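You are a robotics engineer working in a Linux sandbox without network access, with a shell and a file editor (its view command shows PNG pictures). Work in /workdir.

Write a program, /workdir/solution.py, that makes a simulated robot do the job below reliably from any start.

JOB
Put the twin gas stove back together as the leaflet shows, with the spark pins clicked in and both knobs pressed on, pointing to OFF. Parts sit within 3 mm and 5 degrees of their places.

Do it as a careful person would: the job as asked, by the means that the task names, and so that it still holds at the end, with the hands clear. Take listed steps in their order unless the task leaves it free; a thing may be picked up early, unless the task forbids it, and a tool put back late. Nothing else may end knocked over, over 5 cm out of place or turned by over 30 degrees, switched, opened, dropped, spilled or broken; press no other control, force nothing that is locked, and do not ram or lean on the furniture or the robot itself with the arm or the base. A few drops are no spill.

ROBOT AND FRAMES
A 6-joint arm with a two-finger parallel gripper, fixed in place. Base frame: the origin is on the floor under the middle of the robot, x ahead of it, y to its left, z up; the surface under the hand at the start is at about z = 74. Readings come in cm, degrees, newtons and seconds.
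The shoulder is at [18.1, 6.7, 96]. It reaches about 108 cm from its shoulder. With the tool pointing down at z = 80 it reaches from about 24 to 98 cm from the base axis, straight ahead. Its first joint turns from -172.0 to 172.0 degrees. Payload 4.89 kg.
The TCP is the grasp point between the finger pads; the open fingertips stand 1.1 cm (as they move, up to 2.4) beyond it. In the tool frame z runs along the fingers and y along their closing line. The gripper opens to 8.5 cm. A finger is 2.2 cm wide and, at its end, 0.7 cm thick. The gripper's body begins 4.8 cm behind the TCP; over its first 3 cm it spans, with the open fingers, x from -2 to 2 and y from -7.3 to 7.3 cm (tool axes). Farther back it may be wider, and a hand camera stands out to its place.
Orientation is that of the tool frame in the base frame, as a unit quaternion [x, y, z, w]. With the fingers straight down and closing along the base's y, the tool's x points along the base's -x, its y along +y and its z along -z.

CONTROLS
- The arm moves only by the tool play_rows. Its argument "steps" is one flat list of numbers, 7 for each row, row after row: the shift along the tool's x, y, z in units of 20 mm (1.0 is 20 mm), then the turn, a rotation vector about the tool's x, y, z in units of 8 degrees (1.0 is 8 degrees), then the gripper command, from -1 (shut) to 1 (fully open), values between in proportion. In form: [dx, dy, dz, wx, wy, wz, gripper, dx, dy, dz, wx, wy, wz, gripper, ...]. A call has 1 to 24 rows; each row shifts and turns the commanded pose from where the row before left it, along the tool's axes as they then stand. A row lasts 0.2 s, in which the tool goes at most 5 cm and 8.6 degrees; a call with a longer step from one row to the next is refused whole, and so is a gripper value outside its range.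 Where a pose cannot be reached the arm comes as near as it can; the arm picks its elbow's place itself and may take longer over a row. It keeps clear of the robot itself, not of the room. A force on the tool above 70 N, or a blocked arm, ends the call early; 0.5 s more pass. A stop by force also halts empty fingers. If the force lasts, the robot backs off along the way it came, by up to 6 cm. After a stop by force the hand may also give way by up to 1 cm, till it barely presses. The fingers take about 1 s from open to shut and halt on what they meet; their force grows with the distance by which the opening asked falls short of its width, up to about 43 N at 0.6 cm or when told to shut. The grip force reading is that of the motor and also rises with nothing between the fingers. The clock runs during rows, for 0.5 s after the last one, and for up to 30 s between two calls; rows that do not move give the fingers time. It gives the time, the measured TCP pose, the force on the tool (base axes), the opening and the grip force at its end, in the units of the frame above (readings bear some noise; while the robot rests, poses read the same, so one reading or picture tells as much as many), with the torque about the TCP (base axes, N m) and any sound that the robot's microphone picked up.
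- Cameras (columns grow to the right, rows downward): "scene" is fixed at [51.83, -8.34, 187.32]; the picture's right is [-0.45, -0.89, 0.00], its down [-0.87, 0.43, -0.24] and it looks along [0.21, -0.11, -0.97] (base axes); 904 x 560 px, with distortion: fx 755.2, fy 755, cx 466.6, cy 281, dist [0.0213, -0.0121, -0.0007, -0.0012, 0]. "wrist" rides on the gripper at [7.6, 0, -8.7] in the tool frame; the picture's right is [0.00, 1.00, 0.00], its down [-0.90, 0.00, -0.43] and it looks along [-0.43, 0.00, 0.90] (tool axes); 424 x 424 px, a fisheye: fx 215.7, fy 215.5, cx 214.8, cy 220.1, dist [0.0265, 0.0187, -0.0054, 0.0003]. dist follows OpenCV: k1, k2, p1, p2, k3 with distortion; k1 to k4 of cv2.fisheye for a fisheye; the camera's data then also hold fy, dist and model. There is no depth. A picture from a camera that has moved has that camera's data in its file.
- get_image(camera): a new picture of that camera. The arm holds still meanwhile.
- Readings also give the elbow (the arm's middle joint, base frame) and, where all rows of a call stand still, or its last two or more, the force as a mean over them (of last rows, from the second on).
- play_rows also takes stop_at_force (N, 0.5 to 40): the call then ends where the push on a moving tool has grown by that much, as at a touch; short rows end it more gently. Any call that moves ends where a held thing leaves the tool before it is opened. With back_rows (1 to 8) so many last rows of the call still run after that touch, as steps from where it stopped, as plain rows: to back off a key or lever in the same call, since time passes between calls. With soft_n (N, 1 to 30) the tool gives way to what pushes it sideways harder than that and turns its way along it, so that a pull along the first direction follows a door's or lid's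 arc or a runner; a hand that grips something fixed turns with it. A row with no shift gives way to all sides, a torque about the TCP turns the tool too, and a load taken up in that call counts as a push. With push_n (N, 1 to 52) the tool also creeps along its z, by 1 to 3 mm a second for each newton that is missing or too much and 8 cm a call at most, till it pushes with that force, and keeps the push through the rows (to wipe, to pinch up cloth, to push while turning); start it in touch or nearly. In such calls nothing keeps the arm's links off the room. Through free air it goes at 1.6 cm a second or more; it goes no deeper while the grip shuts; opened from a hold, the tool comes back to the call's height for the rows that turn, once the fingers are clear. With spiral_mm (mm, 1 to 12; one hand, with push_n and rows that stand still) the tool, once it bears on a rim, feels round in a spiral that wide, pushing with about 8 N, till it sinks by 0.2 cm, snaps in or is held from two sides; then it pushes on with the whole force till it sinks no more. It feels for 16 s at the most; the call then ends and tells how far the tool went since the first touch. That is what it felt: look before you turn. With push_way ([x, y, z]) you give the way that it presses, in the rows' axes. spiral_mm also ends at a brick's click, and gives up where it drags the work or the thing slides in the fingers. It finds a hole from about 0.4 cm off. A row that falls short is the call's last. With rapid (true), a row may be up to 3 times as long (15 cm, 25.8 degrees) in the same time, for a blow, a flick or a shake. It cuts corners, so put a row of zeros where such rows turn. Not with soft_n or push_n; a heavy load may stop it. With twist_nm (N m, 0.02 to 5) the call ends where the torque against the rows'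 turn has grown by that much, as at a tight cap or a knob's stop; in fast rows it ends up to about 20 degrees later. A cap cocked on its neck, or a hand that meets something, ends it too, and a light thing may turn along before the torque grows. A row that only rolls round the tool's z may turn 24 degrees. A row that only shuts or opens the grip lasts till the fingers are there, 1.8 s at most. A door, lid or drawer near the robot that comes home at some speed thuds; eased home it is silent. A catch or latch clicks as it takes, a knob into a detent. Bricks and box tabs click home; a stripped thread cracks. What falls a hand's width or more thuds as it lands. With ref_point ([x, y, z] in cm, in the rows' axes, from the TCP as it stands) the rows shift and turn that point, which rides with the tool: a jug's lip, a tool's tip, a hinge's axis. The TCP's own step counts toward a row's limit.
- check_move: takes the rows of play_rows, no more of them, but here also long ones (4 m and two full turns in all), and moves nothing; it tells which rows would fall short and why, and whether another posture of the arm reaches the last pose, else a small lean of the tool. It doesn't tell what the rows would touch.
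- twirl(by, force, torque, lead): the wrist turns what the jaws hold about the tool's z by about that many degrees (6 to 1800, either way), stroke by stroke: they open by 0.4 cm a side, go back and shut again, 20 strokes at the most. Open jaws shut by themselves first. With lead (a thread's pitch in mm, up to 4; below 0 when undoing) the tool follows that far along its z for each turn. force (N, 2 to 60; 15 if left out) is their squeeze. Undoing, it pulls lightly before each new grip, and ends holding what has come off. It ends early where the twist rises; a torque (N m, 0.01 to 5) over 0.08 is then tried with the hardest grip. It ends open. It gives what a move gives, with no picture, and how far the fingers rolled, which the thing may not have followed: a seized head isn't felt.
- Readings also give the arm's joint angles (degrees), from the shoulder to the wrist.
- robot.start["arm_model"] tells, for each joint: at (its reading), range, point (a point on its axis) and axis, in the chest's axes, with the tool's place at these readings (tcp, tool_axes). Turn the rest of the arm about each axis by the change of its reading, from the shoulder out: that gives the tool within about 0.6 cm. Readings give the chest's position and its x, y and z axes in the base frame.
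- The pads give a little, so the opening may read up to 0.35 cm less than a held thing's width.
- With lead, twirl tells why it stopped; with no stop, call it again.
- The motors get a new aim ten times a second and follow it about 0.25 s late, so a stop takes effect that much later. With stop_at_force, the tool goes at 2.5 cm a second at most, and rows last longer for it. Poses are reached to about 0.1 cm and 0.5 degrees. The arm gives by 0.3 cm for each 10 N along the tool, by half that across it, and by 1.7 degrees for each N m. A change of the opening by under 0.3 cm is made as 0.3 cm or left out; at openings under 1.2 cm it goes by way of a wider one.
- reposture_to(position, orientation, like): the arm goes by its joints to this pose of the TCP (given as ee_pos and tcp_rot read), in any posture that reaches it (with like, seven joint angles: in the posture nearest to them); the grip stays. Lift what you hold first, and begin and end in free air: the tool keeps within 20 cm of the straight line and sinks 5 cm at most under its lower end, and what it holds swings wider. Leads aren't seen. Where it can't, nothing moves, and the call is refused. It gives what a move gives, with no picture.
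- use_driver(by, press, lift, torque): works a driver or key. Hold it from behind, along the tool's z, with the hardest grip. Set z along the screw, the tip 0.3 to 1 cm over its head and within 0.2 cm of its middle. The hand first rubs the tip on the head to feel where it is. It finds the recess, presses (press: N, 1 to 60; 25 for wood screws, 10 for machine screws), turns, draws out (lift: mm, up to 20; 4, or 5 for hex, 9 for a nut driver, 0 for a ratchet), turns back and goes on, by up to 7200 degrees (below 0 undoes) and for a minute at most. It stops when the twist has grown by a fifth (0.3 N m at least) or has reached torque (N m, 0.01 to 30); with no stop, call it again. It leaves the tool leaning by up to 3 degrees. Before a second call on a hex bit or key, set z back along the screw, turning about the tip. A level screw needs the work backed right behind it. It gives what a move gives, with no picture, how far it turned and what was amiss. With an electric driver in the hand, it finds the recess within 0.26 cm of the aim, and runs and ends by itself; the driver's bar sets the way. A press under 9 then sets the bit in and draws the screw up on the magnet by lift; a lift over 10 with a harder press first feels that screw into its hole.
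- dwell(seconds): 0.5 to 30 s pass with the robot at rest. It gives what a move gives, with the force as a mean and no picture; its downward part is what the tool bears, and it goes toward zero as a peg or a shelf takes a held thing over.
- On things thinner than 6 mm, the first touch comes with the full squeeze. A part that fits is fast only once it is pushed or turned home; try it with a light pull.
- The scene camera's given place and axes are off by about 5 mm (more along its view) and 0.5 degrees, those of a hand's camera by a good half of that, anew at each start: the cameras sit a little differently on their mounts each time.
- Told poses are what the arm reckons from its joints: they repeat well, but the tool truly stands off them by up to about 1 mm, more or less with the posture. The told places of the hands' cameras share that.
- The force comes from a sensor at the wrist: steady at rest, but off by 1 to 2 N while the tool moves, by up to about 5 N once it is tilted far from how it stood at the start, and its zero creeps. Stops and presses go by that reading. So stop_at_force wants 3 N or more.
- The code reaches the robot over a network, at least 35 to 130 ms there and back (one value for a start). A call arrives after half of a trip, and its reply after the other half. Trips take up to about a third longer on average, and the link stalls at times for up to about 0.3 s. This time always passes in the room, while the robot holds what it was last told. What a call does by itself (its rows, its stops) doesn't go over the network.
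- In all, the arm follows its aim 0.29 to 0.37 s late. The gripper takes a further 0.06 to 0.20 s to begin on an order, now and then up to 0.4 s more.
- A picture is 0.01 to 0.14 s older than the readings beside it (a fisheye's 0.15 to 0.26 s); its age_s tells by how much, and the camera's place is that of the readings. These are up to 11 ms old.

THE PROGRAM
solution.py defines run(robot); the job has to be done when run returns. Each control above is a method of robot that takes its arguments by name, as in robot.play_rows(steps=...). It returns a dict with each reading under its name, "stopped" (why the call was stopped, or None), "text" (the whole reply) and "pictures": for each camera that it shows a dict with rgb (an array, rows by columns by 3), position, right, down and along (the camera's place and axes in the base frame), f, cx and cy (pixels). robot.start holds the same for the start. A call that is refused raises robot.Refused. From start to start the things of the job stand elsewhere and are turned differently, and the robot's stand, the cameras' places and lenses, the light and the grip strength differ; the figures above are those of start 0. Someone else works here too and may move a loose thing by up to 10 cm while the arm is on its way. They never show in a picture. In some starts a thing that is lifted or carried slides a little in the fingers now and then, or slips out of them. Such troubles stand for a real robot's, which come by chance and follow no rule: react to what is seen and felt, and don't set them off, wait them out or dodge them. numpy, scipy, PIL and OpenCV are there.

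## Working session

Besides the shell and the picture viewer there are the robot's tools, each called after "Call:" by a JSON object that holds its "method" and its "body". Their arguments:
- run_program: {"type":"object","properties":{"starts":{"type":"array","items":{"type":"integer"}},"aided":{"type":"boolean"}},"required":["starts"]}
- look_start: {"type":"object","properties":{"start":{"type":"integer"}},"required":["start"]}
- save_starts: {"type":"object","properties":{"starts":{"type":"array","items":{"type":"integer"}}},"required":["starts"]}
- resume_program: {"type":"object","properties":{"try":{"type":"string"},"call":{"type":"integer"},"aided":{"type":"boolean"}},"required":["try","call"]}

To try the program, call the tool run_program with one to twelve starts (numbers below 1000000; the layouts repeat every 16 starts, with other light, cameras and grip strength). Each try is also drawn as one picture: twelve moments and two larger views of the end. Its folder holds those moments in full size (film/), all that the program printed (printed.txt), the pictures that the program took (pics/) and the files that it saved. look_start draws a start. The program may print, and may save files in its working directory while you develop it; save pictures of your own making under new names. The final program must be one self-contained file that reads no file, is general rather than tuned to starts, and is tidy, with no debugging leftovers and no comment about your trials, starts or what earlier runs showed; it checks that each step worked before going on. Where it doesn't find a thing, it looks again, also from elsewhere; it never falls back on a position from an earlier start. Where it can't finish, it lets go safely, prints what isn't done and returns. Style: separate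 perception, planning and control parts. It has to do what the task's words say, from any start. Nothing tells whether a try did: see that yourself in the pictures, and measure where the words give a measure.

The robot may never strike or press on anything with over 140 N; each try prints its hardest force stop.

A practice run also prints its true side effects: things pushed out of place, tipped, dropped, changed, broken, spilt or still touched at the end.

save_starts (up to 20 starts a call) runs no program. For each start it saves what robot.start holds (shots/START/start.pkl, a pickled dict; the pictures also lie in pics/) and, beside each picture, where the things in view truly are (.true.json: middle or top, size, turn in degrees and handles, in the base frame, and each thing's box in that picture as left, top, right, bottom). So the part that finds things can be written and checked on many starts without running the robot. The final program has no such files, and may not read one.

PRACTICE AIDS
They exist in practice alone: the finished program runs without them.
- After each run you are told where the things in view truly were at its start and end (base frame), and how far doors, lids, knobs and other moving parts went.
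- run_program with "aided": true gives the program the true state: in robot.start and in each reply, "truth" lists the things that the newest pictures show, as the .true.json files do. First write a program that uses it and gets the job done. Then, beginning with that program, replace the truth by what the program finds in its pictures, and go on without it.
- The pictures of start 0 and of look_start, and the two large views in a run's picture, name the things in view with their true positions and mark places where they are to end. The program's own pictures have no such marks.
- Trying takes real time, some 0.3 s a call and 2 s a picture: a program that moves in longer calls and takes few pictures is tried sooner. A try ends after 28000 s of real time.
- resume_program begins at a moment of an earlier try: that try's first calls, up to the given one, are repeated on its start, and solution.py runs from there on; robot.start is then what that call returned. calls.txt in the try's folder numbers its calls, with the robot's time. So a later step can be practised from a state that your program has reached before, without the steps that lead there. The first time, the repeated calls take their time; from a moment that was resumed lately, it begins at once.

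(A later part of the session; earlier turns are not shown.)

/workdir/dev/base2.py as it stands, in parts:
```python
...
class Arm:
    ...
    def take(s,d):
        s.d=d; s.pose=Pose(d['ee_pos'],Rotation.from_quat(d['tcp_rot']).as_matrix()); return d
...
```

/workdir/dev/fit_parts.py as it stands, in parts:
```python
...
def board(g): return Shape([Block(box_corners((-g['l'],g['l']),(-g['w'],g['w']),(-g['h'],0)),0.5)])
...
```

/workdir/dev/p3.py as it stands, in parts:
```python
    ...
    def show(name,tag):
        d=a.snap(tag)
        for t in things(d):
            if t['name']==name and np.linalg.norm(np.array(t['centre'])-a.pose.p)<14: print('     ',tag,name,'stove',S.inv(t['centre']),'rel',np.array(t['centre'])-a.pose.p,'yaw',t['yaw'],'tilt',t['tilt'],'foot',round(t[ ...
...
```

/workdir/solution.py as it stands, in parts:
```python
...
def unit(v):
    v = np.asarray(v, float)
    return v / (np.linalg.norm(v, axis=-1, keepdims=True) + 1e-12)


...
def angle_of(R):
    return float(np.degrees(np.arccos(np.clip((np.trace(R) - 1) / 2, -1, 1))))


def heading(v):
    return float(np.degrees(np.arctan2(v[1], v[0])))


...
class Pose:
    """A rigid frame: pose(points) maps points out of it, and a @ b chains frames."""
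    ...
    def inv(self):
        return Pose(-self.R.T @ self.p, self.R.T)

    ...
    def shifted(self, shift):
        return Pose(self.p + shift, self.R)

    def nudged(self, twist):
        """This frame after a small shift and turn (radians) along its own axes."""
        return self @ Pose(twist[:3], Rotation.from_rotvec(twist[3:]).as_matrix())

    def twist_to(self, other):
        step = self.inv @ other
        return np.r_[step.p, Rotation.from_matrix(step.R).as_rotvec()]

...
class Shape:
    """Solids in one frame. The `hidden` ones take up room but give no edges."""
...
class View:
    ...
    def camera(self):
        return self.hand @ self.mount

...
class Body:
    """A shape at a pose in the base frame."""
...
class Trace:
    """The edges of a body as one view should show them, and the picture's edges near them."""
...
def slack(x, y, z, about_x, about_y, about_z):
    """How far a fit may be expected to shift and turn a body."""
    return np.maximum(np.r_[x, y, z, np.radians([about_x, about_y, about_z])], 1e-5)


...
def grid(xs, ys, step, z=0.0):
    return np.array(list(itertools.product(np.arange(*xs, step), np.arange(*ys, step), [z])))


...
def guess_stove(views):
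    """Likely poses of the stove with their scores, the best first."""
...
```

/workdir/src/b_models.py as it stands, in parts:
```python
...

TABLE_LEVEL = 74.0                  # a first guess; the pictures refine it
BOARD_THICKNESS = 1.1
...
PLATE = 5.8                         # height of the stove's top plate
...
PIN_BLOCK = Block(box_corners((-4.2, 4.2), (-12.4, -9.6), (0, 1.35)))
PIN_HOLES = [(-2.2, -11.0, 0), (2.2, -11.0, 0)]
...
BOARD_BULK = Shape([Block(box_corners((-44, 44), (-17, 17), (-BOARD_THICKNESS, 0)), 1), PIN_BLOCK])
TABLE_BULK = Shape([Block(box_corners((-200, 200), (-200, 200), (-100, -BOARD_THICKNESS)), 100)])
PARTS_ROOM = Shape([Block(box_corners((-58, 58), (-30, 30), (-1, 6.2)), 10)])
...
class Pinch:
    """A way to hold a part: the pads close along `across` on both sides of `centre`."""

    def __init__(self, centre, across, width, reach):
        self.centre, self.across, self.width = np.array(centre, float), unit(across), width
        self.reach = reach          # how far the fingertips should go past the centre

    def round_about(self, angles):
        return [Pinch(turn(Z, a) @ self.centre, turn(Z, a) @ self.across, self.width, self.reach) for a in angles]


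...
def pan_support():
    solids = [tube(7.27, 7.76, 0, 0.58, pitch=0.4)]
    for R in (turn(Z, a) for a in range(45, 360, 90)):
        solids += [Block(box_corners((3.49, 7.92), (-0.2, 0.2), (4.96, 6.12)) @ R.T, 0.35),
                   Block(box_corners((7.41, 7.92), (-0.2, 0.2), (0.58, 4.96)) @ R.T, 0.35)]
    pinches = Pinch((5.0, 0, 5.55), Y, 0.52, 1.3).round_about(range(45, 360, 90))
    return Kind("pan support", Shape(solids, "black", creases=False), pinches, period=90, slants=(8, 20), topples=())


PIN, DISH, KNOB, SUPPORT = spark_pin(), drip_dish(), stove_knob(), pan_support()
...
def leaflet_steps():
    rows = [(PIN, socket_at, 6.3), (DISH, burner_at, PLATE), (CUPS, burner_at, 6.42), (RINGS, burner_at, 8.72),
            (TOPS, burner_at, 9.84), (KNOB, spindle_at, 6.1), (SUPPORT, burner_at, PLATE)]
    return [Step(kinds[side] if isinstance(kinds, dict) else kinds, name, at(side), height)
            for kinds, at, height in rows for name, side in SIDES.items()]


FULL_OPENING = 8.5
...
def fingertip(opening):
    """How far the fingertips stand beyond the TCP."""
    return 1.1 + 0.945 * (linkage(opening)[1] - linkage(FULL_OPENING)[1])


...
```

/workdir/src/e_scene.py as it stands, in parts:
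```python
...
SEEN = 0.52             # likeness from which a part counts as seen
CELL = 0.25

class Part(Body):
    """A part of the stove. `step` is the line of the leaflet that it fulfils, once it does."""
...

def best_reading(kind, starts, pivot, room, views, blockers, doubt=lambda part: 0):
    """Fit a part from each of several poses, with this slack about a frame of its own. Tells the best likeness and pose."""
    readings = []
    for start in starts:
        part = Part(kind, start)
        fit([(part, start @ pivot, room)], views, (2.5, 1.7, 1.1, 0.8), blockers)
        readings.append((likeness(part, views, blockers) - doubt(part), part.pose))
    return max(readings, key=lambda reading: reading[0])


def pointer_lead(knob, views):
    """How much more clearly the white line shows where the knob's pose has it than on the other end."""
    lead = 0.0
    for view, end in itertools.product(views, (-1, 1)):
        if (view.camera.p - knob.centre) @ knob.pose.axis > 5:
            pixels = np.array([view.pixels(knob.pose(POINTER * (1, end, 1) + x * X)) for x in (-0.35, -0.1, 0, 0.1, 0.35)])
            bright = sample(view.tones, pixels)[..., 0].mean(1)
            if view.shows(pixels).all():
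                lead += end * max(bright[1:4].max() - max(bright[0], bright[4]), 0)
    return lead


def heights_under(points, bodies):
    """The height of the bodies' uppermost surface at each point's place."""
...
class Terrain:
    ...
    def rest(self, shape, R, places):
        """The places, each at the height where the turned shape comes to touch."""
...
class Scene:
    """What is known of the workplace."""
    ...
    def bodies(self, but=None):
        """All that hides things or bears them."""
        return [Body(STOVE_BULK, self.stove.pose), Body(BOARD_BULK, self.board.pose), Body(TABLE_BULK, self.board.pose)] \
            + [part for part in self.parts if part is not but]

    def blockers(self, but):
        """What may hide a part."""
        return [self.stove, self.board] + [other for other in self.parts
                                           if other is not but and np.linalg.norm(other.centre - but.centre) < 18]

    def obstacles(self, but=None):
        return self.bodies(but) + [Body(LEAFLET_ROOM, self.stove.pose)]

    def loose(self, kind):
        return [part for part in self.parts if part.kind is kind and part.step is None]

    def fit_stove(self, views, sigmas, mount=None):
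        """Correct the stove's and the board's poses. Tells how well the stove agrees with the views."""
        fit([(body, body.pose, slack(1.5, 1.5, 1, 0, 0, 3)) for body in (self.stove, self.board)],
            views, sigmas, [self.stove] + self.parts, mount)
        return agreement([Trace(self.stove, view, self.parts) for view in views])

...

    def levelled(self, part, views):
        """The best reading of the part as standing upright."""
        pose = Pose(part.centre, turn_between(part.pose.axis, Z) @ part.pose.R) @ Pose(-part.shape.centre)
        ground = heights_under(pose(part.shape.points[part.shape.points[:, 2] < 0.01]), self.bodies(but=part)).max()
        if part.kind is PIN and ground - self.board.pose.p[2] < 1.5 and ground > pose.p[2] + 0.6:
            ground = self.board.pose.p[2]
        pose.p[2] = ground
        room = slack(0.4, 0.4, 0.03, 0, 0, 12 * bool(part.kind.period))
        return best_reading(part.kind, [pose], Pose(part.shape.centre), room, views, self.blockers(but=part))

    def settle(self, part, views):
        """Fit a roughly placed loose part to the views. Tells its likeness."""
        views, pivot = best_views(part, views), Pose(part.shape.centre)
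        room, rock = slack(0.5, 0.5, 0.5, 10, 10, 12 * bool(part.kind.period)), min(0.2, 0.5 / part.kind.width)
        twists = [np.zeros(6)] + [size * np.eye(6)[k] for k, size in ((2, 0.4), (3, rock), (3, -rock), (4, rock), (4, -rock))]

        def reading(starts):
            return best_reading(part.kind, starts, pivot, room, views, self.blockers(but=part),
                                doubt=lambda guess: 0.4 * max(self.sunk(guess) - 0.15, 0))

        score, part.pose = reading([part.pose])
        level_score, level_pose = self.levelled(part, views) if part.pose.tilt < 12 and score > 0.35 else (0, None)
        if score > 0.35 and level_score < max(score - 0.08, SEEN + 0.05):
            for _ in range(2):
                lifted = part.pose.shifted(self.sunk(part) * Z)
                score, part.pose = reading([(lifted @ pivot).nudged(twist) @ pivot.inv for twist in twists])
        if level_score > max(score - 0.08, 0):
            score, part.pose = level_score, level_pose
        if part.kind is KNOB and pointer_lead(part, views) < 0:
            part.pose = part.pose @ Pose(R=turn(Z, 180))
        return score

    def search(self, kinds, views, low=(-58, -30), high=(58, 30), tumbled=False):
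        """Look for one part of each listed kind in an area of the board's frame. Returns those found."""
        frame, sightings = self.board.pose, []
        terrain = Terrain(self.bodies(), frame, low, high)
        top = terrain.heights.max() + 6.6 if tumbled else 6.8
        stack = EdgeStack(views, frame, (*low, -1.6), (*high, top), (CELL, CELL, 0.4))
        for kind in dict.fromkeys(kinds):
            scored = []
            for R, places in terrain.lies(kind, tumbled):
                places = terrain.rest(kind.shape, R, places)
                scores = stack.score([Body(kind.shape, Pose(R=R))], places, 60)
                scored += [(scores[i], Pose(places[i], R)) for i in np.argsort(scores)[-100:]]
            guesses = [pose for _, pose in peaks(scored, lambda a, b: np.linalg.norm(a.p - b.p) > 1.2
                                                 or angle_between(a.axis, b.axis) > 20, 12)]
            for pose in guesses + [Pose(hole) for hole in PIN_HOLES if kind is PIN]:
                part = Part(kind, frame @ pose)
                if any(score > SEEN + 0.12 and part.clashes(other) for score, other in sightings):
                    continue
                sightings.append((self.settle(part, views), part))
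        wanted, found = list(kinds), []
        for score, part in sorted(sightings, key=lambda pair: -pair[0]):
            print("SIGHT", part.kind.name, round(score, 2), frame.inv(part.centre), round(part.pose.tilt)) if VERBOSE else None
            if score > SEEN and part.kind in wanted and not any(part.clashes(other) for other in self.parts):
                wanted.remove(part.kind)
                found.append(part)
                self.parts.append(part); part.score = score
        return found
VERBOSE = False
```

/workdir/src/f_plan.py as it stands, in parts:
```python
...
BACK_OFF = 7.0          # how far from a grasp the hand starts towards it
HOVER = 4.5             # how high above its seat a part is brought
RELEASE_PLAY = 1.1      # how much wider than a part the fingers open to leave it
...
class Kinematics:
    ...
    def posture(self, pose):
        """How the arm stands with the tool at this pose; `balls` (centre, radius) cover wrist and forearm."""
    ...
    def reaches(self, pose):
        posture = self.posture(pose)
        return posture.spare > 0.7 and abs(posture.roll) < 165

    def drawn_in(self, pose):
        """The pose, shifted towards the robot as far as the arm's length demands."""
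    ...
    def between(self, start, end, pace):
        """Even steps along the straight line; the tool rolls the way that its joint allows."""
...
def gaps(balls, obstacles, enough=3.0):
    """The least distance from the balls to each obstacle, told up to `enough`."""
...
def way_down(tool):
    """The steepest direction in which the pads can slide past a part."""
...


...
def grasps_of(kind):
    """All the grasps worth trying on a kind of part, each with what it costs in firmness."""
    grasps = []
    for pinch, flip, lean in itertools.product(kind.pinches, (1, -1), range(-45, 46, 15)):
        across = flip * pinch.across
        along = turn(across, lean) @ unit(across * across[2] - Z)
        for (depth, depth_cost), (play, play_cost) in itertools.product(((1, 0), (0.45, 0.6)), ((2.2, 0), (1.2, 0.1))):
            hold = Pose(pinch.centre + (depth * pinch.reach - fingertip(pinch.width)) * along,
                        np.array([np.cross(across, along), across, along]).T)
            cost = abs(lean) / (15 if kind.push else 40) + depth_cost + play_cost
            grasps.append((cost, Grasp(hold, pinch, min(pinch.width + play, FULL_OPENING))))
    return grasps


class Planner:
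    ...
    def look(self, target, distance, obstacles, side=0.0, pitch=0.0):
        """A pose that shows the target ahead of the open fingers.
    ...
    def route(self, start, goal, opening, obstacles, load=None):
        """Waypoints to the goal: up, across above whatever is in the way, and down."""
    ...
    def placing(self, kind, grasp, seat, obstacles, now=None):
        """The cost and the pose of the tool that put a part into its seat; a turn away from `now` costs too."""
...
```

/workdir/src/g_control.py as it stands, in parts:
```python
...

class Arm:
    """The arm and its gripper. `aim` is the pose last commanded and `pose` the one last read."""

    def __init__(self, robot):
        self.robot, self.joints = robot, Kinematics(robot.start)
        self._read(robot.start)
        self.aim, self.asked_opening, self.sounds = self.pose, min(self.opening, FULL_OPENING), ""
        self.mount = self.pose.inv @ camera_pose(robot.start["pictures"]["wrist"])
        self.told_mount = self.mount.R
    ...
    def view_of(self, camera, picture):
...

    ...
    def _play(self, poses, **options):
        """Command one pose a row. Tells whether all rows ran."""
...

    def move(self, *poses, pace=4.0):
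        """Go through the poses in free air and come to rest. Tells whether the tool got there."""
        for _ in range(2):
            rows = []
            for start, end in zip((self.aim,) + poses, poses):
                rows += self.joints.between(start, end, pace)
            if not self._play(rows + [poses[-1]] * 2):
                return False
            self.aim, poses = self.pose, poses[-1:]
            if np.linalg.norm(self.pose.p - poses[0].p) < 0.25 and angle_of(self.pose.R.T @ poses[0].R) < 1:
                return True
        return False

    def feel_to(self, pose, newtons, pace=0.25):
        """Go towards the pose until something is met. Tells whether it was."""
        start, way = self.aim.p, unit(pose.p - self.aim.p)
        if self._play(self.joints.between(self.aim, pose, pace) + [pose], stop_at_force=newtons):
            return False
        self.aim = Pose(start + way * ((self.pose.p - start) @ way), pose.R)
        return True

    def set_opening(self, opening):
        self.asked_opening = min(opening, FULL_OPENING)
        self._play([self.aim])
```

```bash
cd /workdir && python - <<'E'
s=open('/workdir/src/b_models.py').read()
s=s.replace('''    def __init__(self, centre, across, width, reach):
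        self.centre, self.across, self.width = np.array(centre, float), unit(across), width
        self.reach = reach          # how far the fingertips should go past the centre

    def round_about(self, angles):
        return [Pinch(turn(Z, a) @ self.centre, turn(Z, a) @ self.across, self.width, self.reach) for a in angles]
''','''    def __init__(self, centre, across, width, reach, cost=0.0):
        self.centre, self.across, self.width = np.array(centre, float), unit(across), width
        self.reach = reach          # how far the fingertips should go past the centre
        self.cost = cost            # how much less firm it is than the part's best pinch

    def round_about(self, angles):
        return [Pinch(R @ self.centre, R @ self.across, self.width, self.reach, self.cost)
                for R in (turn(Z, angle) for angle in angles)]
''')
s=s.replace('''    pinches = Pinch((5.0, 0, 5.55), Y, 0.52, 1.3).round_about(range(45, 360, 90))
''','''    pinches = [pinch for radius, cost in ((4.8, 0), (6.5, 0.35))
               for pinch in Pinch((radius, 0, 5.55), Y, 0.52, 1.3, cost).round_about(range(45, 360, 90))]
''')
open('/workdir/src/b_models.py','w').write(s)

s=open('/workdir/src/f_plan.py').read()
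s=s.replace('abs(posture.roll) < 165','abs(posture.roll) < 170')
s=s.replace('''    for pinch, flip, lean in itertools.product(kind.pinches, (1, -1), range(-45, 46, 15)):''','''    leans = [0] + [sign * lean for lean in (7, 15, 25, 35, 45, 55) for sign in (1, -1)]
    for pinch, flip, lean in itertools.product(kind.pinches, (1, -1), leans):''')
s=s.replace('((1, 0), (0.45, 0.6))','((1, 0), (0.45, 1.0))')
s=s.replace('(15 if kind.push else 40) + depth_cost + play_cost','(12 if kind.push else 35) + pinch.cost + depth_cost + play_cost')
s+='''
    def free_spots(self, kind, near, board, obstacles):
        """Level poses on the board with room for such a part and the fingers round it, the nearest first."""
        places = board(grid((-44 + kind.width, 44 - kind.width), (-16 + kind.width, 16 - kind.width), 2))
        things = [body for body in obstacles if body.shape not in (BOARD_BULK, TABLE_BULK)] + [Body(Shape([PIN_BLOCK]), board)]
        for place in sorted(places, key=lambda place: np.linalg.norm(place - near)):
            if gaps(np.array([[*place + Z, kind.width]]), things).min() > 2:
                yield Pose(place, board.R)
'''
open('/workdir/src/f_plan.py','w').write(s)

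s=open('/workdir/src/g_control.py').read()
a=s.index('    def move(self')
s=s[:a]+'''    def move(self, *poses, pace=4.0):
        """Go through the poses in free air and come to rest."""
        for _ in range(2):
            rows = []
            for start, end in zip((self.aim,) + poses, poses):
                rows += self.joints.between(start, end, pace) + [end]
            if not self._play(rows + [poses[-1]]):
                raise Trouble(f"the arm was stopped on its way ({self.stopped})")
            self.aim, poses = self.pose, poses[-1:]
            if np.linalg.norm(self.pose.p - poses[0].p) < 0.25 and angle_of(self.pose.R.T @ poses[0].R) < 1:
                return
        raise Trouble("the arm did not get to where it was sent")

    def feel_to(self, pose, newtons, pace=0.2, slow=1.5):
        """Go towards the pose, at this pace for the last `slow` cm, until something is met. Tells whether it was."""
        start, way = self.aim.p, unit(pose.p - self.aim.p)
        near = pose.shifted(-way * min(slow, np.linalg.norm(pose.p - start)))
        rows = self.joints.between(self.aim, near, 0.5) + self.joints.between(near, pose, pace) + [pose]
        if self._play(rows, stop_at_force=newtons):
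            return False
        self.aim = Pose(start + way * ((self.pose.p - start) @ way), pose.R)
        return True

    def set_opening(self, opening):
        self.asked_opening = min(opening, FULL_OPENING)
        self._play([self.aim])

    def _push_down(self, rows, newtons, **options):
        self._play([self.aim] * rows, push_n=newtons, push_way=[float(value) for value in self.aim.R.T @ -Z], **options)
        self.aim = self.pose

    def feel_for_seat(self, newtons):
        """Bear down and feel round in a spiral until the held part sinks in."""
        self._push_down(10, newtons, spiral_mm=4)

    def press(self, newtons):
        """Push straight down, giving way to the sides, and ease off again."""
        self._push_down(10, newtons, soft_n=2)
        self._push_down(8, 1, soft_n=1)
'''
s=s.replace('''class Arm:''','''class Trouble(Exception):
    """Something did not go as planned."""


class Arm:''')
open('/workdir/src/g_control.py','w').write(s)

s=open('/workdir/src/e_scene.py').read()
s=s.replace('''        if part.kind is PIN and ground - self.board.pose.p[2] < 1.5 and ground > pose.p[2] + 0.6:
            ground = self.board.pose.p[2]
        pose.p[2] = ground
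''','''        pose.p[2] = self.board.pose.p[2] if self.in_pin_hole(part) else ground
''')
s=s.replace('''    def levelled(self''','''    def in_pin_hole(self, part):
        return part.kind is PIN and np.linalg.norm(self.board.pose(PIN_HOLES) - part.pose.p, axis=1).min() < 0.7

    def levelled(self''')
s=s.replace('''        score, part.pose = reading([part.pose])
''','''        if self.in_pin_hole(part):
            score, part.pose = self.levelled(part, views)
            return score
        score, part.pose = reading([part.pose])
''')
s=s.replace('''    def search(self, kinds''','''    def review(self, view):
        """Refit the loose parts that a new view shows well. Forgets and returns those that are no longer there."""
        gone = []
        for part in [part for part in self.parts if part.step is None and shown_well(part, view, self.blockers(part))]:
            frame = Pose(R=part.pose.R.T) if part.pose.tilt > 0.1 else Pose()
            room = slack(0.2, 0.2, 0, 0, 0, 3 * bool(part.kind.period))
            score, pose = best_reading(part.kind, [part.pose], frame, room, [view], self.blockers(part))
            DEBUG("review", part, score, pose, view)
            if score < GONE:
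                gone.append(part)
            elif np.linalg.norm(view.hand.p - part.centre) < 13:
                part.pose = pose
        self.parts = [part for part in self.parts if part not in gone]
        return gone

    def seated(self, step, views):
        """The part in this step's seat, if the views show it there."""
        seat = self.stove.pose @ step.seat
        part = Part(step.kind, seat)
        room = slack(0.3, 0.3, 0.1, 4, 4, 4 * bool(step.kind.period))
        score, part.pose = best_reading(step.kind, [seat], Pose(step.kind.shape.centre), room, views, self.blockers(part))
        DEBUG("seated", part, score, seat, views)
        part.pose, part.step = seat, step
        return part if score > 0.3 else None

    def search(self, kinds''')
s=s.replace('''def best_reading(''','''def shown_well(body, view, blockers):
    """Whether the view should show most of the body, from near by."""
    return (np.linalg.norm(view.camera.p - body.centre) < 30 and unit(view.camera.inv(body.centre))[2] > 0.7
            and Trace(body, view, blockers).in_sight > 0.6)


def best_reading(''')
s=s.replace('''def pointer_lead(''','''def read_hold(kind, grasp, view):
    """The tool's pose in the frame of the part that it holds, allowing for slides between the pads."""
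    pivot = Pose(grasp.pinch.centre, grasp.hold.R)
    expected = view.hand @ grasp.hold.inv @ pivot
    starts = [expected.nudged(np.array([x, 0, z, 0, np.radians(tilt), 0])) @ pivot.inv
              for x, z, tilt in itertools.product((0, -0.4, 0.4), (0, 0.4), (0, -10, 10))]
    score, pose = best_reading(kind, starts, pivot, slack(0.3, 0.03, 0.3, 3 if kind is DISH else 0.5, 5, 1), [view], [],
                               doubt=lambda part: 0.03 * np.linalg.norm(expected.twist_to(part.pose @ pivot) * [2, 2, 2, 5, 5, 5]))
    DEBUG("hold", kind, score, grasp, pose.inv @ view.hand, view)
    return pose.inv @ view.hand if score > GONE else grasp.hold


def pointer_lead(''')
s=s.replace('''CELL = 0.25''','''GONE = 0.33             # likeness in one view below which a part counts as not there
CELL = 0.25''')
s=s.replace('''            print("SIGHT", part.kind.name, round(score, 2), frame.inv(part.centre), round(part.pose.tilt)) if VERBOSE else None
''','''            DEBUG("sight", part, score)
''').replace('self.parts.append(part); part.score = score','self.parts.append(part)').replace('VERBOSE = False\n','''

def DEBUG(*args):
    pass
''')
open('/workdir/src/e_scene.py','w').write(s)
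E
cat > src/h_job.py <<'E'


# ======================================================================================
# The job
# ======================================================================================

ATTEMPTS = 5

# Looks as (target in the stove's frame, distance, side, pitch); see Planner.look.
STOVE_LOOKS = [((0, 0, PLATE), 21, 90, 0), ((0, 0, PLATE), 21, 150, 0), ((0, 0, PLATE), 21, -90, 0),
               ((-7, 0, PLATE), 19, -60, -30), ((7, 0, PLATE), 19, 0, -35), ((7, 0, PLATE), 19, 60, -30),
               ((0, -4, PLATE), 20, 0, 22)]
BOARD_LOOKS = [((32, 2, 0), 25, 0, 0), ((33, -16, 0), 23, 0, 0), ((16, -17, 0), 22, 0, 0), ((0, -17, 0), 22, 0, 0),
               ((-16, -17, 0), 22, 0, 0), ((-33, -16, 0), 23, 0, 0), ((-34, 2, 0), 25, 0, 0), ((-30, -6, 0), 22, -100, -10)]
ROUND_ABOUT = [(21, -80, -20), (21, 0, -25), (21, 80, -20), (21, 0, 15)]      # (distance, side, pitch)


class Job:
    def __init__(self, robot):
        self.robot, self.arm = robot, Arm(robot)
        self.planner = Planner(self.arm.joints, self.arm.mount)
        self.steps, self.scene = leaflet_steps(), None
        self.held = None            # the kind of part in the hand and its grasp

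    # ---- getting about -----------------------------------------------------------------

    def in_the_way(self):
        return self.scene.obstacles() + [Body(PARTS_ROOM, self.scene.board.pose)]

    def go(self, pose):
        load = self.held and Body(self.held[0].shape, self.held[1].hold.inv)
        opening = max(self.arm.opening, self.arm.asked_opening)
        self.arm.move(*self.planner.route(self.arm.aim, pose, opening, self.in_the_way(), load))

    def back_off(self):
        self.arm.move(self.arm.joints.drawn_in(self.arm.aim.shifted(-BACK_OFF * way_down(self.arm.aim))), pace=1.5)

    def look_at(self, target, angles):
        """Views of a point from those of the (distance, side, pitch) that the arm can take."""
        views, self.arm.asked_opening = [], FULL_OPENING
        for distance, side, pitch in angles:
            pose = self.planner.look(target, distance, self.in_the_way(), side, pitch)
            if pose:
                self.go(pose)
                views.append(self.arm.look())
        return views

    def look_over(self, looks):
        return [view for target, *angles in looks for view in self.look_at(self.scene.stove.pose(target), [angles])]

    # ---- finding things ----------------------------------------------------------------

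    def find_stove(self):
        """Find the stove and the board, and correct the hand camera's mount on them. Returns the views taken."""
        wide = [self.arm.view_of(camera, picture) for camera, picture in self.robot.start["pictures"].items()]
        for _, guess in guess_stove(wide):
            self.scene = Scene(guess)
            views = self.look_over([((0, -4, PLATE), 32, 0, 0)])
            self.scene = Scene(guess_stove(wide + views)[0][1])
            if self.scene.fit_stove(views, (8, 6, 4, 3, 2, 1.2)) > 0.35:
                views += self.look_over(STOVE_LOOKS + BOARD_LOOKS)
                if self.scene.fit_stove(views, (5, 3, 2, 1.2, 0.8, 0.7), self.arm.mount) > 0.5:
                    return views
            wide += views[:1]
        raise Trouble("the stove was not found")

    def missing(self):
        wanted = collections.Counter(step.kind for step in self.steps)
        return list((wanted - collections.Counter(part.kind for part in self.scene.parts)).elements())

    def search_near(self, point, tumbled=False):
        """Look for the missing parts round a point."""
        centre = self.scene.board.pose.inv(point)[:2]
        views = self.look_at(point, ROUND_ABOUT)
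        for view in views:
            self.scene.review(view)
        self.scene.search(self.missing(), views, centre - 21, centre + 21, tumbled)

    def find(self, kind, seat):
        """The loose parts of a kind, the nearest to the seat first."""
        if not self.scene.loose(kind):
            views = self.look_over(BOARD_LOOKS + STOVE_LOOKS[::2])
            self.scene.search([kind], views) or self.scene.search([kind], views, tumbled=True)
        if not self.scene.loose(kind):
            raise Trouble(f"no loose {kind.name} was found")
        return sorted(self.scene.loose(kind), key=lambda part: np.linalg.norm(part.centre - seat.p))

    # ---- handling parts ----------------------------------------------------------------

    def pick(self, part, grasp):
        """Take the part. Tells False where it or a neighbour has been moved."""
        self.arm.asked_opening = FULL_OPENING
        tool = part.pose @ grasp.hold
        self.go(tool.shifted(-BACK_OFF * way_down(tool)))
        gone = self.scene.review(self.arm.look())
        if gone:
            self.search_near(gone[0].centre)
            return False
        tool = part.pose @ grasp.hold
        self.arm.set_opening(grasp.opening)
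        self.arm.move(tool.shifted(-BACK_OFF * way_down(tool)))
        if self.arm.feel_to(tool, 6, pace=0.3) and np.linalg.norm(self.arm.aim.p - tool.p) > 0.3:
            raise Trouble(f"the fingers met something on their way to the {part.kind.name}")
        self.arm.set_opening(0)
        if not -0.35 < self.arm.opening - grasp.pinch.width < 0.35 or self.arm.opening < 0.25:
            self.arm.set_opening(grasp.opening)
            raise Trouble(f"the fingers did not close on the {part.kind.name} as they should")
        self.scene.parts.remove(part)
        self.held = part.kind, grasp._replace(hold=part.pose.inv @ self.arm.aim)
        self.back_off()
        return True

    def check_hold(self):
        if self.arm.opening < self.held[1].pinch.width / 2:
            raise Trouble(f"the {self.held[0].name} slipped out of the fingers")

    def line_up(self, seat):
        """Bring the held part to rest above a seat. Returns the tool's pose that puts it in."""
        kind, grasp = self.held
        tool = self.planner.placing(kind, grasp, seat, self.scene.obstacles())[1]
        self.go(tool.shifted(HOVER * Z))
        self.check_hold()
        grasp = grasp._replace(hold=read_hold(kind, grasp, self.arm.look()))
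        self.held = kind, grasp
        tool = self.planner.placing(kind, grasp, seat, self.scene.obstacles(), now=self.arm.aim)[1]
        if not tool:
            raise Trouble(f"the {kind.name} has slid too far in the fingers")
        self.arm.move(tool.shifted(HOVER * Z))
        return tool

    def insert(self, tool):
        """Lower the held part until it is home."""
        kind, self.arm.sounds = self.held[0], ""
        self.arm.feel_to(tool.shifted(-0.6 * Z), 4, pace=0.15, slow=2.0)
        self.check_hold()
        DEBUG("touch", self.arm.pose.p - tool.p)
        if kind.push:
            self.arm.press(kind.push)
            DEBUG("pressed", self.arm.pose.p - tool.p)
            if "snap" not in self.arm.sounds:
                self.arm.feel_for_seat(10)
                self.arm.press(kind.push)
                DEBUG("pressed again", self.arm.pose.p - tool.p)
        elif self.arm.pose.p[2] > tool.p[2] + 0.2:
            self.arm.feel_for_seat(8)
            DEBUG("spiralled", self.arm.pose.p - tool.p)

    def release(self):
        self.arm.set_opening(self.held[1].pinch.width + RELEASE_PLAY)
        self.held = None
        self.back_off()

    def attempt(self, step):
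        """One go at a line of the leaflet."""
        seat = self.scene.stove.pose @ step.seat
        for part in self.find(step.kind, seat):
            grasp = self.planner.grasp(part, seat, self.scene.obstacles(but=part))
            if grasp:
                break
        else:
            raise Trouble(f"no grasp takes the {step.kind.name} to its place")
        if self.pick(part, grasp):
            self.insert(self.line_up(seat))
            self.release()
            self.arm.set_opening(FULL_OPENING)
            part = self.scene.seated(step, [self.arm.look()])
            if not part:
                raise Trouble(f"the {step.name} does not sit right")
            self.scene.parts.append(part)

    def recover(self, step):
        """Free the hand after a trouble and find out how things lie now."""
        place = self.arm.pose((0, 0, 2))
        if self.held and self.arm.opening > self.held[1].pinch.width / 2:
            self.set_down()
        else:
            self.held = None
            self.back_off()
        self.scene.parts = [part for part in self.scene.parts
                            if part.step or part.kind is not step.kind or np.linalg.norm(part.centre - place) > 9]
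        place[2] = heights_under(place[None], self.scene.bodies())[0]
        self.search_near(place, tumbled=True)

    def set_down(self):
        """Put the held part on a free spot of the board."""
        kind, grasp = self.held
        self.back_off()
        for spot in self.planner.free_spots(kind, self.arm.pose.p, self.scene.board.pose, self.scene.obstacles()):
            tool = self.planner.placing(kind, grasp, spot, self.scene.obstacles())[1]
            if tool:
                self.go(tool.shifted(BACK_OFF * Z))
                self.arm.feel_to(tool.shifted(-Z), 4)
                self.scene.parts.append(Part(kind, spot))
                return self.release()

    def undone(self):
        done = [part.step for part in self.scene.parts] if self.scene else []
        return [step for step in self.steps if step not in done]

    def assemble(self):
        views = self.find_stove()
        self.scene.search(self.missing(), views)
        for step in self.steps:
            for _ in range(ATTEMPTS):
                try:
                    if step in self.undone():
                        self.attempt(step)
                except Trouble as trouble:
                    print(f"{step.name}: {trouble}")
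                    self.recover(step)
            if step in self.undone():
                raise Trouble(f"gave up on the {step.name}")
        self.look_over([((0, -4, PLATE), 30, 0, 0)])


def run(robot):
    job = Job(robot)
    try:
        job.assemble()
    except (Trouble, robot.Refused) as trouble:
        print(f"Stopped: {trouble}.")
    undone = job.undone()
    print("Not done: " + ", ".join(step.name for step in undone) if undone else "The stove is back together.")
E
cat > dev/dbg.py <<'E'


# ---------------------------------------------------------------- dev wrapper
import pickle,time,traceback,os
np.set_printoptions(precision=2, suppress=True, linewidth=200)
_LOG=open('log.txt','w'); _SHOTS=[]; _EV=[]; _S={'n':0,'truth':None,'job':None,'d':{}}
def L(*a): print(f"[{_S['n']:3d} {_S['d'].get('time',0):5.0f}s]",*a,file=_LOG,flush=True)
def _tr(kind,c):
    T=[t for t in (_S['truth'] or []) if t['name']==kind.name]
    if not T: return ''
    t=min(T,key=lambda t:np.linalg.norm(c-t['centre'])); return f" truth-est {_S['job'].scene.stove.pose.R.T@(t['centre']-c)} tilt {t['tilt']} yaw {t['yaw']}"
def PP(P): return (P.p.copy(),P.R.copy())
def DEBUG(tag,*a):
    sc=_S['job'].scene
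    if tag=='sight':
        if a[1]>.45: L('  sight',a[0].kind.name,f'{a[1]:.2f}',sc.board.pose.inv(a[0].centre),f'tilt {a[0].pose.tilt:.0f}')
    elif tag=='review':
        p,s,pose,v=a; d=np.linalg.norm(v.hand.p-p.centre); _EV.append((tag,p.kind.name,s,d,len(_SHOTS)-1,PP(pose)))
        if d<13 or s<.45: L('  review',p.kind.name,f'{s:.2f} d {d:.0f} moved',pose.p-p.pose.p,_tr(p.kind,pose(p.shape.centre)))
    elif tag=='hold':
        k,s,g,h,v=a; pv=Pose(g.pinch.centre,g.hold.R); tw=(g.hold.inv@pv).twist_to(h.inv@pv); P=v.hand@h.inv
        _EV.append((tag,k.name,s,len(_SHOTS)-1,PP(g.hold),g.pinch.centre,PP(h)))
        L('  hold',k.name,f'{s:.2f} slid',tw[:3],np.degrees(tw[3:]).round(1),f'tilt {P.tilt:.1f}',_tr(k,P(k.shape.centre)))
    elif tag=='seated':
        p,s,seat,V=a; _EV.append((tag,p.kind.name,s,len(_SHOTS)-1,len(V),PP(seat),PP(p.pose)))
        L('  seated',p.kind.name,f'{s:.2f} off',seat.inv(p.centre)-p.shape.centre,f'tilt {p.pose.tilt:.1f} yaw {heading(seat.R.T@p.pose.R[:,0]):.1f}','| vs seat',_tr(p.kind,seat(p.shape.centre)))
    else: L('  '+tag,*a,_S['job'].arm.sounds)
class _Robot:
    def __init__(s,r): s.r=r; s.start=r.start; s.Refused=r.Refused
    def get_image(s,**k):
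        d=s.r.get_image(**k); _S['n']+=1; _S['truth']=d.get('truth'); a=_S['job'].arm
        _SHOTS.append(dict(tag=str(_S['n']),pic=d['pictures'][k['camera']],p=a.pose.p,R=a.pose.R,opening=a.opening,truth=d.get('truth'))); return d
    def play_rows(s,**k):
        d=s.r.play_rows(**k); _S['n']+=1; _S['d']=d; o={a:b for a,b in k.items() if a not in('steps','push_way')}
        if d['stopped'] or d.get('heard') or 'push_n' in o: L('     rows',len(k['steps'])//7,o,'p',np.array(d['ee_pos']),'F',np.array(d['contact_force']),'w',d['opening'],(d['stopped'] or '')[:110],d.get('heard',''))
        return d
def _wrap(cls,name,show):
    f=getattr(cls,name)
    def g(self,*a,**k):
        t=time.process_time(); r=f(self,*a,**k); m=show(self,a,r)
        if m is not None: L(name,m,f'({time.process_time()-t:.1f}s)')
        return r
    setattr(cls,name,g)
def _g(pl,a,g):
    if not g: return 'NONE'
    t=a[0].pose@g.hold; return f"==== {a[0].kind.name} at {_S['job'].scene.board.pose.inv(a[0].centre)} ptilt {a[0].pose.tilt:.0f} lean {180-g.hold.tilt:.0f} depth {((g.hold((0,0,fingertip(g.pinch.width)))-g.pinch.centre)@g.hold.axis):.2f} open {g.opening:.1f} tooltilt {180-t.tilt:.0f} roll {pl.joints.posture(t).roll:.0f}"
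_wrap(Planner,'grasp',_g); _wrap(Scene,'fit_stove',lambda s,a,r:f'{r:.2f} {s.stove.pose.p}'); _wrap(Scene,'search',lambda s,a,r:f'{len(r)} of {len(a[0])}')
_wrap(Arm,'set_opening',lambda s,a,r:f'{s.opening}' if a[0]==0 else None)
_init=Job.__init__
def _i(s,r): _S['job']=s; _init(s,r)
Job.__init__=_i
_run=run; _print=print
def print(*a,**k):
    _print(*a,**k)
    if 'file' not in k: L('PRINT',*a)
def run(robot):
    try: _run(_Robot(robot))
    except Exception: print(traceback.format_exc())
    j=_S['job']; print(f"calls {_S['n']} pics {len(_SHOTS)} cpu {time.process_time():.0f}")
    pickle.dump(_SHOTS,open('shots.pkl','wb')); pickle.dump(_EV,open('events.pkl','wb'))
    pickle.dump((*PP(j.arm.mount),*PP(j.scene.stove.pose),*PP(j.scene.board.pose)),open('cal.pkl','wb'))
E
cat src/*.py dev/dbg.py > solution.py && python -c "exec(open('solution.py').read())" && rm log.txt && wc -l solution.py
```

```text
1531 solution.py
```

Call:
{"method": "run_program", "body": {"starts": [8,5], "aided": true}}

```text
start 8: the program ran to its end; ended at 567 s after 256 calls; force stops 0; side effects: none; picture: runs/013_start8/film.png
truly, at the start (base frame, cm): drip dish middle [84.1, 20.4, 75.7], turned 130.0 degrees; large burner cup middle [83.8, 5.0, 76.5], turned 45.0 degrees; large flame ring middle [75.3, 10.3, 75.9], turned -135.0 degrees; large burner top middle [68.7, 5.7, 75.9], turned 167.0 degrees; pan support middle [103.3, 4.5, 78.2], turned -57.0 degrees; drip dish middle [35.0, -34.3, 75.7], turned -135.0 degrees; small burner cup middle [48.1, -30.4, 76.5], turned -135.0 degrees; small flame ring middle [37.8, -22.0, 75.9], turned -112.0 degrees; small burner top middle [46.7, -18.5, 75.9], turned 12.0 degrees; pan support middle [44.8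, -48.3, 78.2], turned -43.0 degrees; spark pin middle [61.3, -5.9, 77.0], turned -135.0 degrees; stove knob middle [65.9, -2.0, 76.2], turned -135.0 degrees; spark pin middle [58.2, -9.0, 77.0], turned -135.0 degrees; stove knob middle [50.6, -10.3, 76.2], turned 2.0 degrees
truly, at the end (base frame, cm): drip dish middle [80.6, -13.4, 81.5], turned 81.0 degrees; large burner cup middle [80.6, -13.4, 82.9], turned -7.0 degrees; large flame ring middle [80.6, -13.5, 84.6], turned -155.0 degrees; large burner top middle [80.6, -13.5, 85.7], turned 148.0 degrees; pan support middle [80.7, -13.5, 84.0], turned -45.0 degrees; drip dish middle [65.8, -28.3, 81.5], turned -135.0 degrees; small burner cup middle [65.7, -28.3, 82.9], turned -55.0 degrees; small flame ring middle [65.8, -28.3, 84.6], turned -91.0 degrees; small burner top middle [65.8, -28.3, 85.7], turned 22.0 degrees; pan support middle [65.8, -28.4, 84.0], turned 45.0 degrees; spark pin middle [83.2, -16.0, 83.3], turned -154.0 degrees; stove knob middle [68.7, -11.0, 82.3], turned -135.0 degrees; spark pin middle [68.4, -30.9, 83.3], turned -145.0 degrees; stove knob middle [63.4, -16.4, 82.3], turned -135.0 degrees; twin stove middle [71.4, -19.8, 78.7], turned -135.0 degrees; gas stove board middle [67.5, -15.2, 75.2], turned -135.0 degrees
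The stove is back together.
calls 256 pics 59 cpu 48

start 5: the program ran to its end; ended at 657 s after 285 calls; force stops 0; side effects: none; picture: runs/013_start5/film.png
truly, at the start (base frame, cm): drip dish middle [96.5, 22.0, 75.7], turned 70.0 degrees; large burner cup middle [88.7, 5.3, 76.5], turned -135.0 degrees; large flame ring middle [82.4, 10.3, 75.9], turned -135.0 degrees; large burner top middle [78.1, 3.2, 75.9], turned -135.0 degrees; pan support middle [113.3, 4.5, 77.9], turned 178.0 degrees; drip dish middle [41.4, -37.5, 75.7], turned -43.0 degrees; small burner cup middle [55.2, -30.4, 76.5], turned -135.0 degrees; small flame ring middle [47.0, -20.1, 75.9], turned -9.0 degrees; small burner top middle [60.9, -3.7, 75.5], turned 31.0 degrees; pan support middle [56.0, -45.4, 78.2], turned -135.0 degrees; spark pin middle [68.4, -5.9, 77.0], turned -135.0 degrees; stove knob middle [72.6, 8.0, 75.9], turned 74.0 degrees; spark pin middle [65.3, -9.0, 77.0], turned -135.0 degrees; stove knob middle [68.3, 3.8, 75.9], turned -82.0 degrees
truly, at the end (base frame, cm): drip dish middle [87.7, -13.4, 81.5], turned 0.0 degrees; large burner cup middle [87.7, -13.5, 82.9], turned 174.0 degrees; large flame ring middle [87.7, -13.5, 84.6], turned -155.0 degrees; large burner top middle [87.6, -13.5, 85.7], turned 85.0 degrees; pan support middle [113.3, 4.5, 77.9], turned 178.0 degrees; drip dish middle [72.8, -28.3, 81.5], turned -42.0 degrees; small burner cup middle [72.8, -28.3, 82.9], turned -45.0 degrees; small flame ring middle [72.8, -28.3, 84.6], turned 2.0 degrees; small burner top middle [72.8, -28.3, 85.7], turned 37.0 degrees; pan support middle [56.0, -45.4, 78.2], turned -135.0 degrees; spark pin middle [90.2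, -16.0, 83.3], turned -155.0 degrees; spark pin middle [75.4, -30.9, 83.3], turned -156.0 degrees; stove knob middle [75.8, -11.0, 82.3], turned -135.0 degrees; twin stove middle [78.5, -19.8, 78.7], turned -135.0 degrees; gas stove board middle [74.6, -15.2, 75.2], turned -135.0 degrees; gas stove leaflet middle [78.9, -53.1, 87.3], turned -135.0 degrees
large burner top on the left: the large burner top has slid too far in the fingers
stove knob on the right: the stove knob has slid too far in the fingers
stove knob on the right: no grasp takes the stove knob to its place
stove knob on the right: no grasp takes the stove knob to its place
stove knob on the right: no grasp takes the stove knob to its place
stove knob on the right: no grasp takes the stove knob to its place
Stopped: gave up on the stove knob on the right.
Not done: stove knob on the right, pan support on the left, pan support on the right
calls 285 pics 77 cpu 81
```

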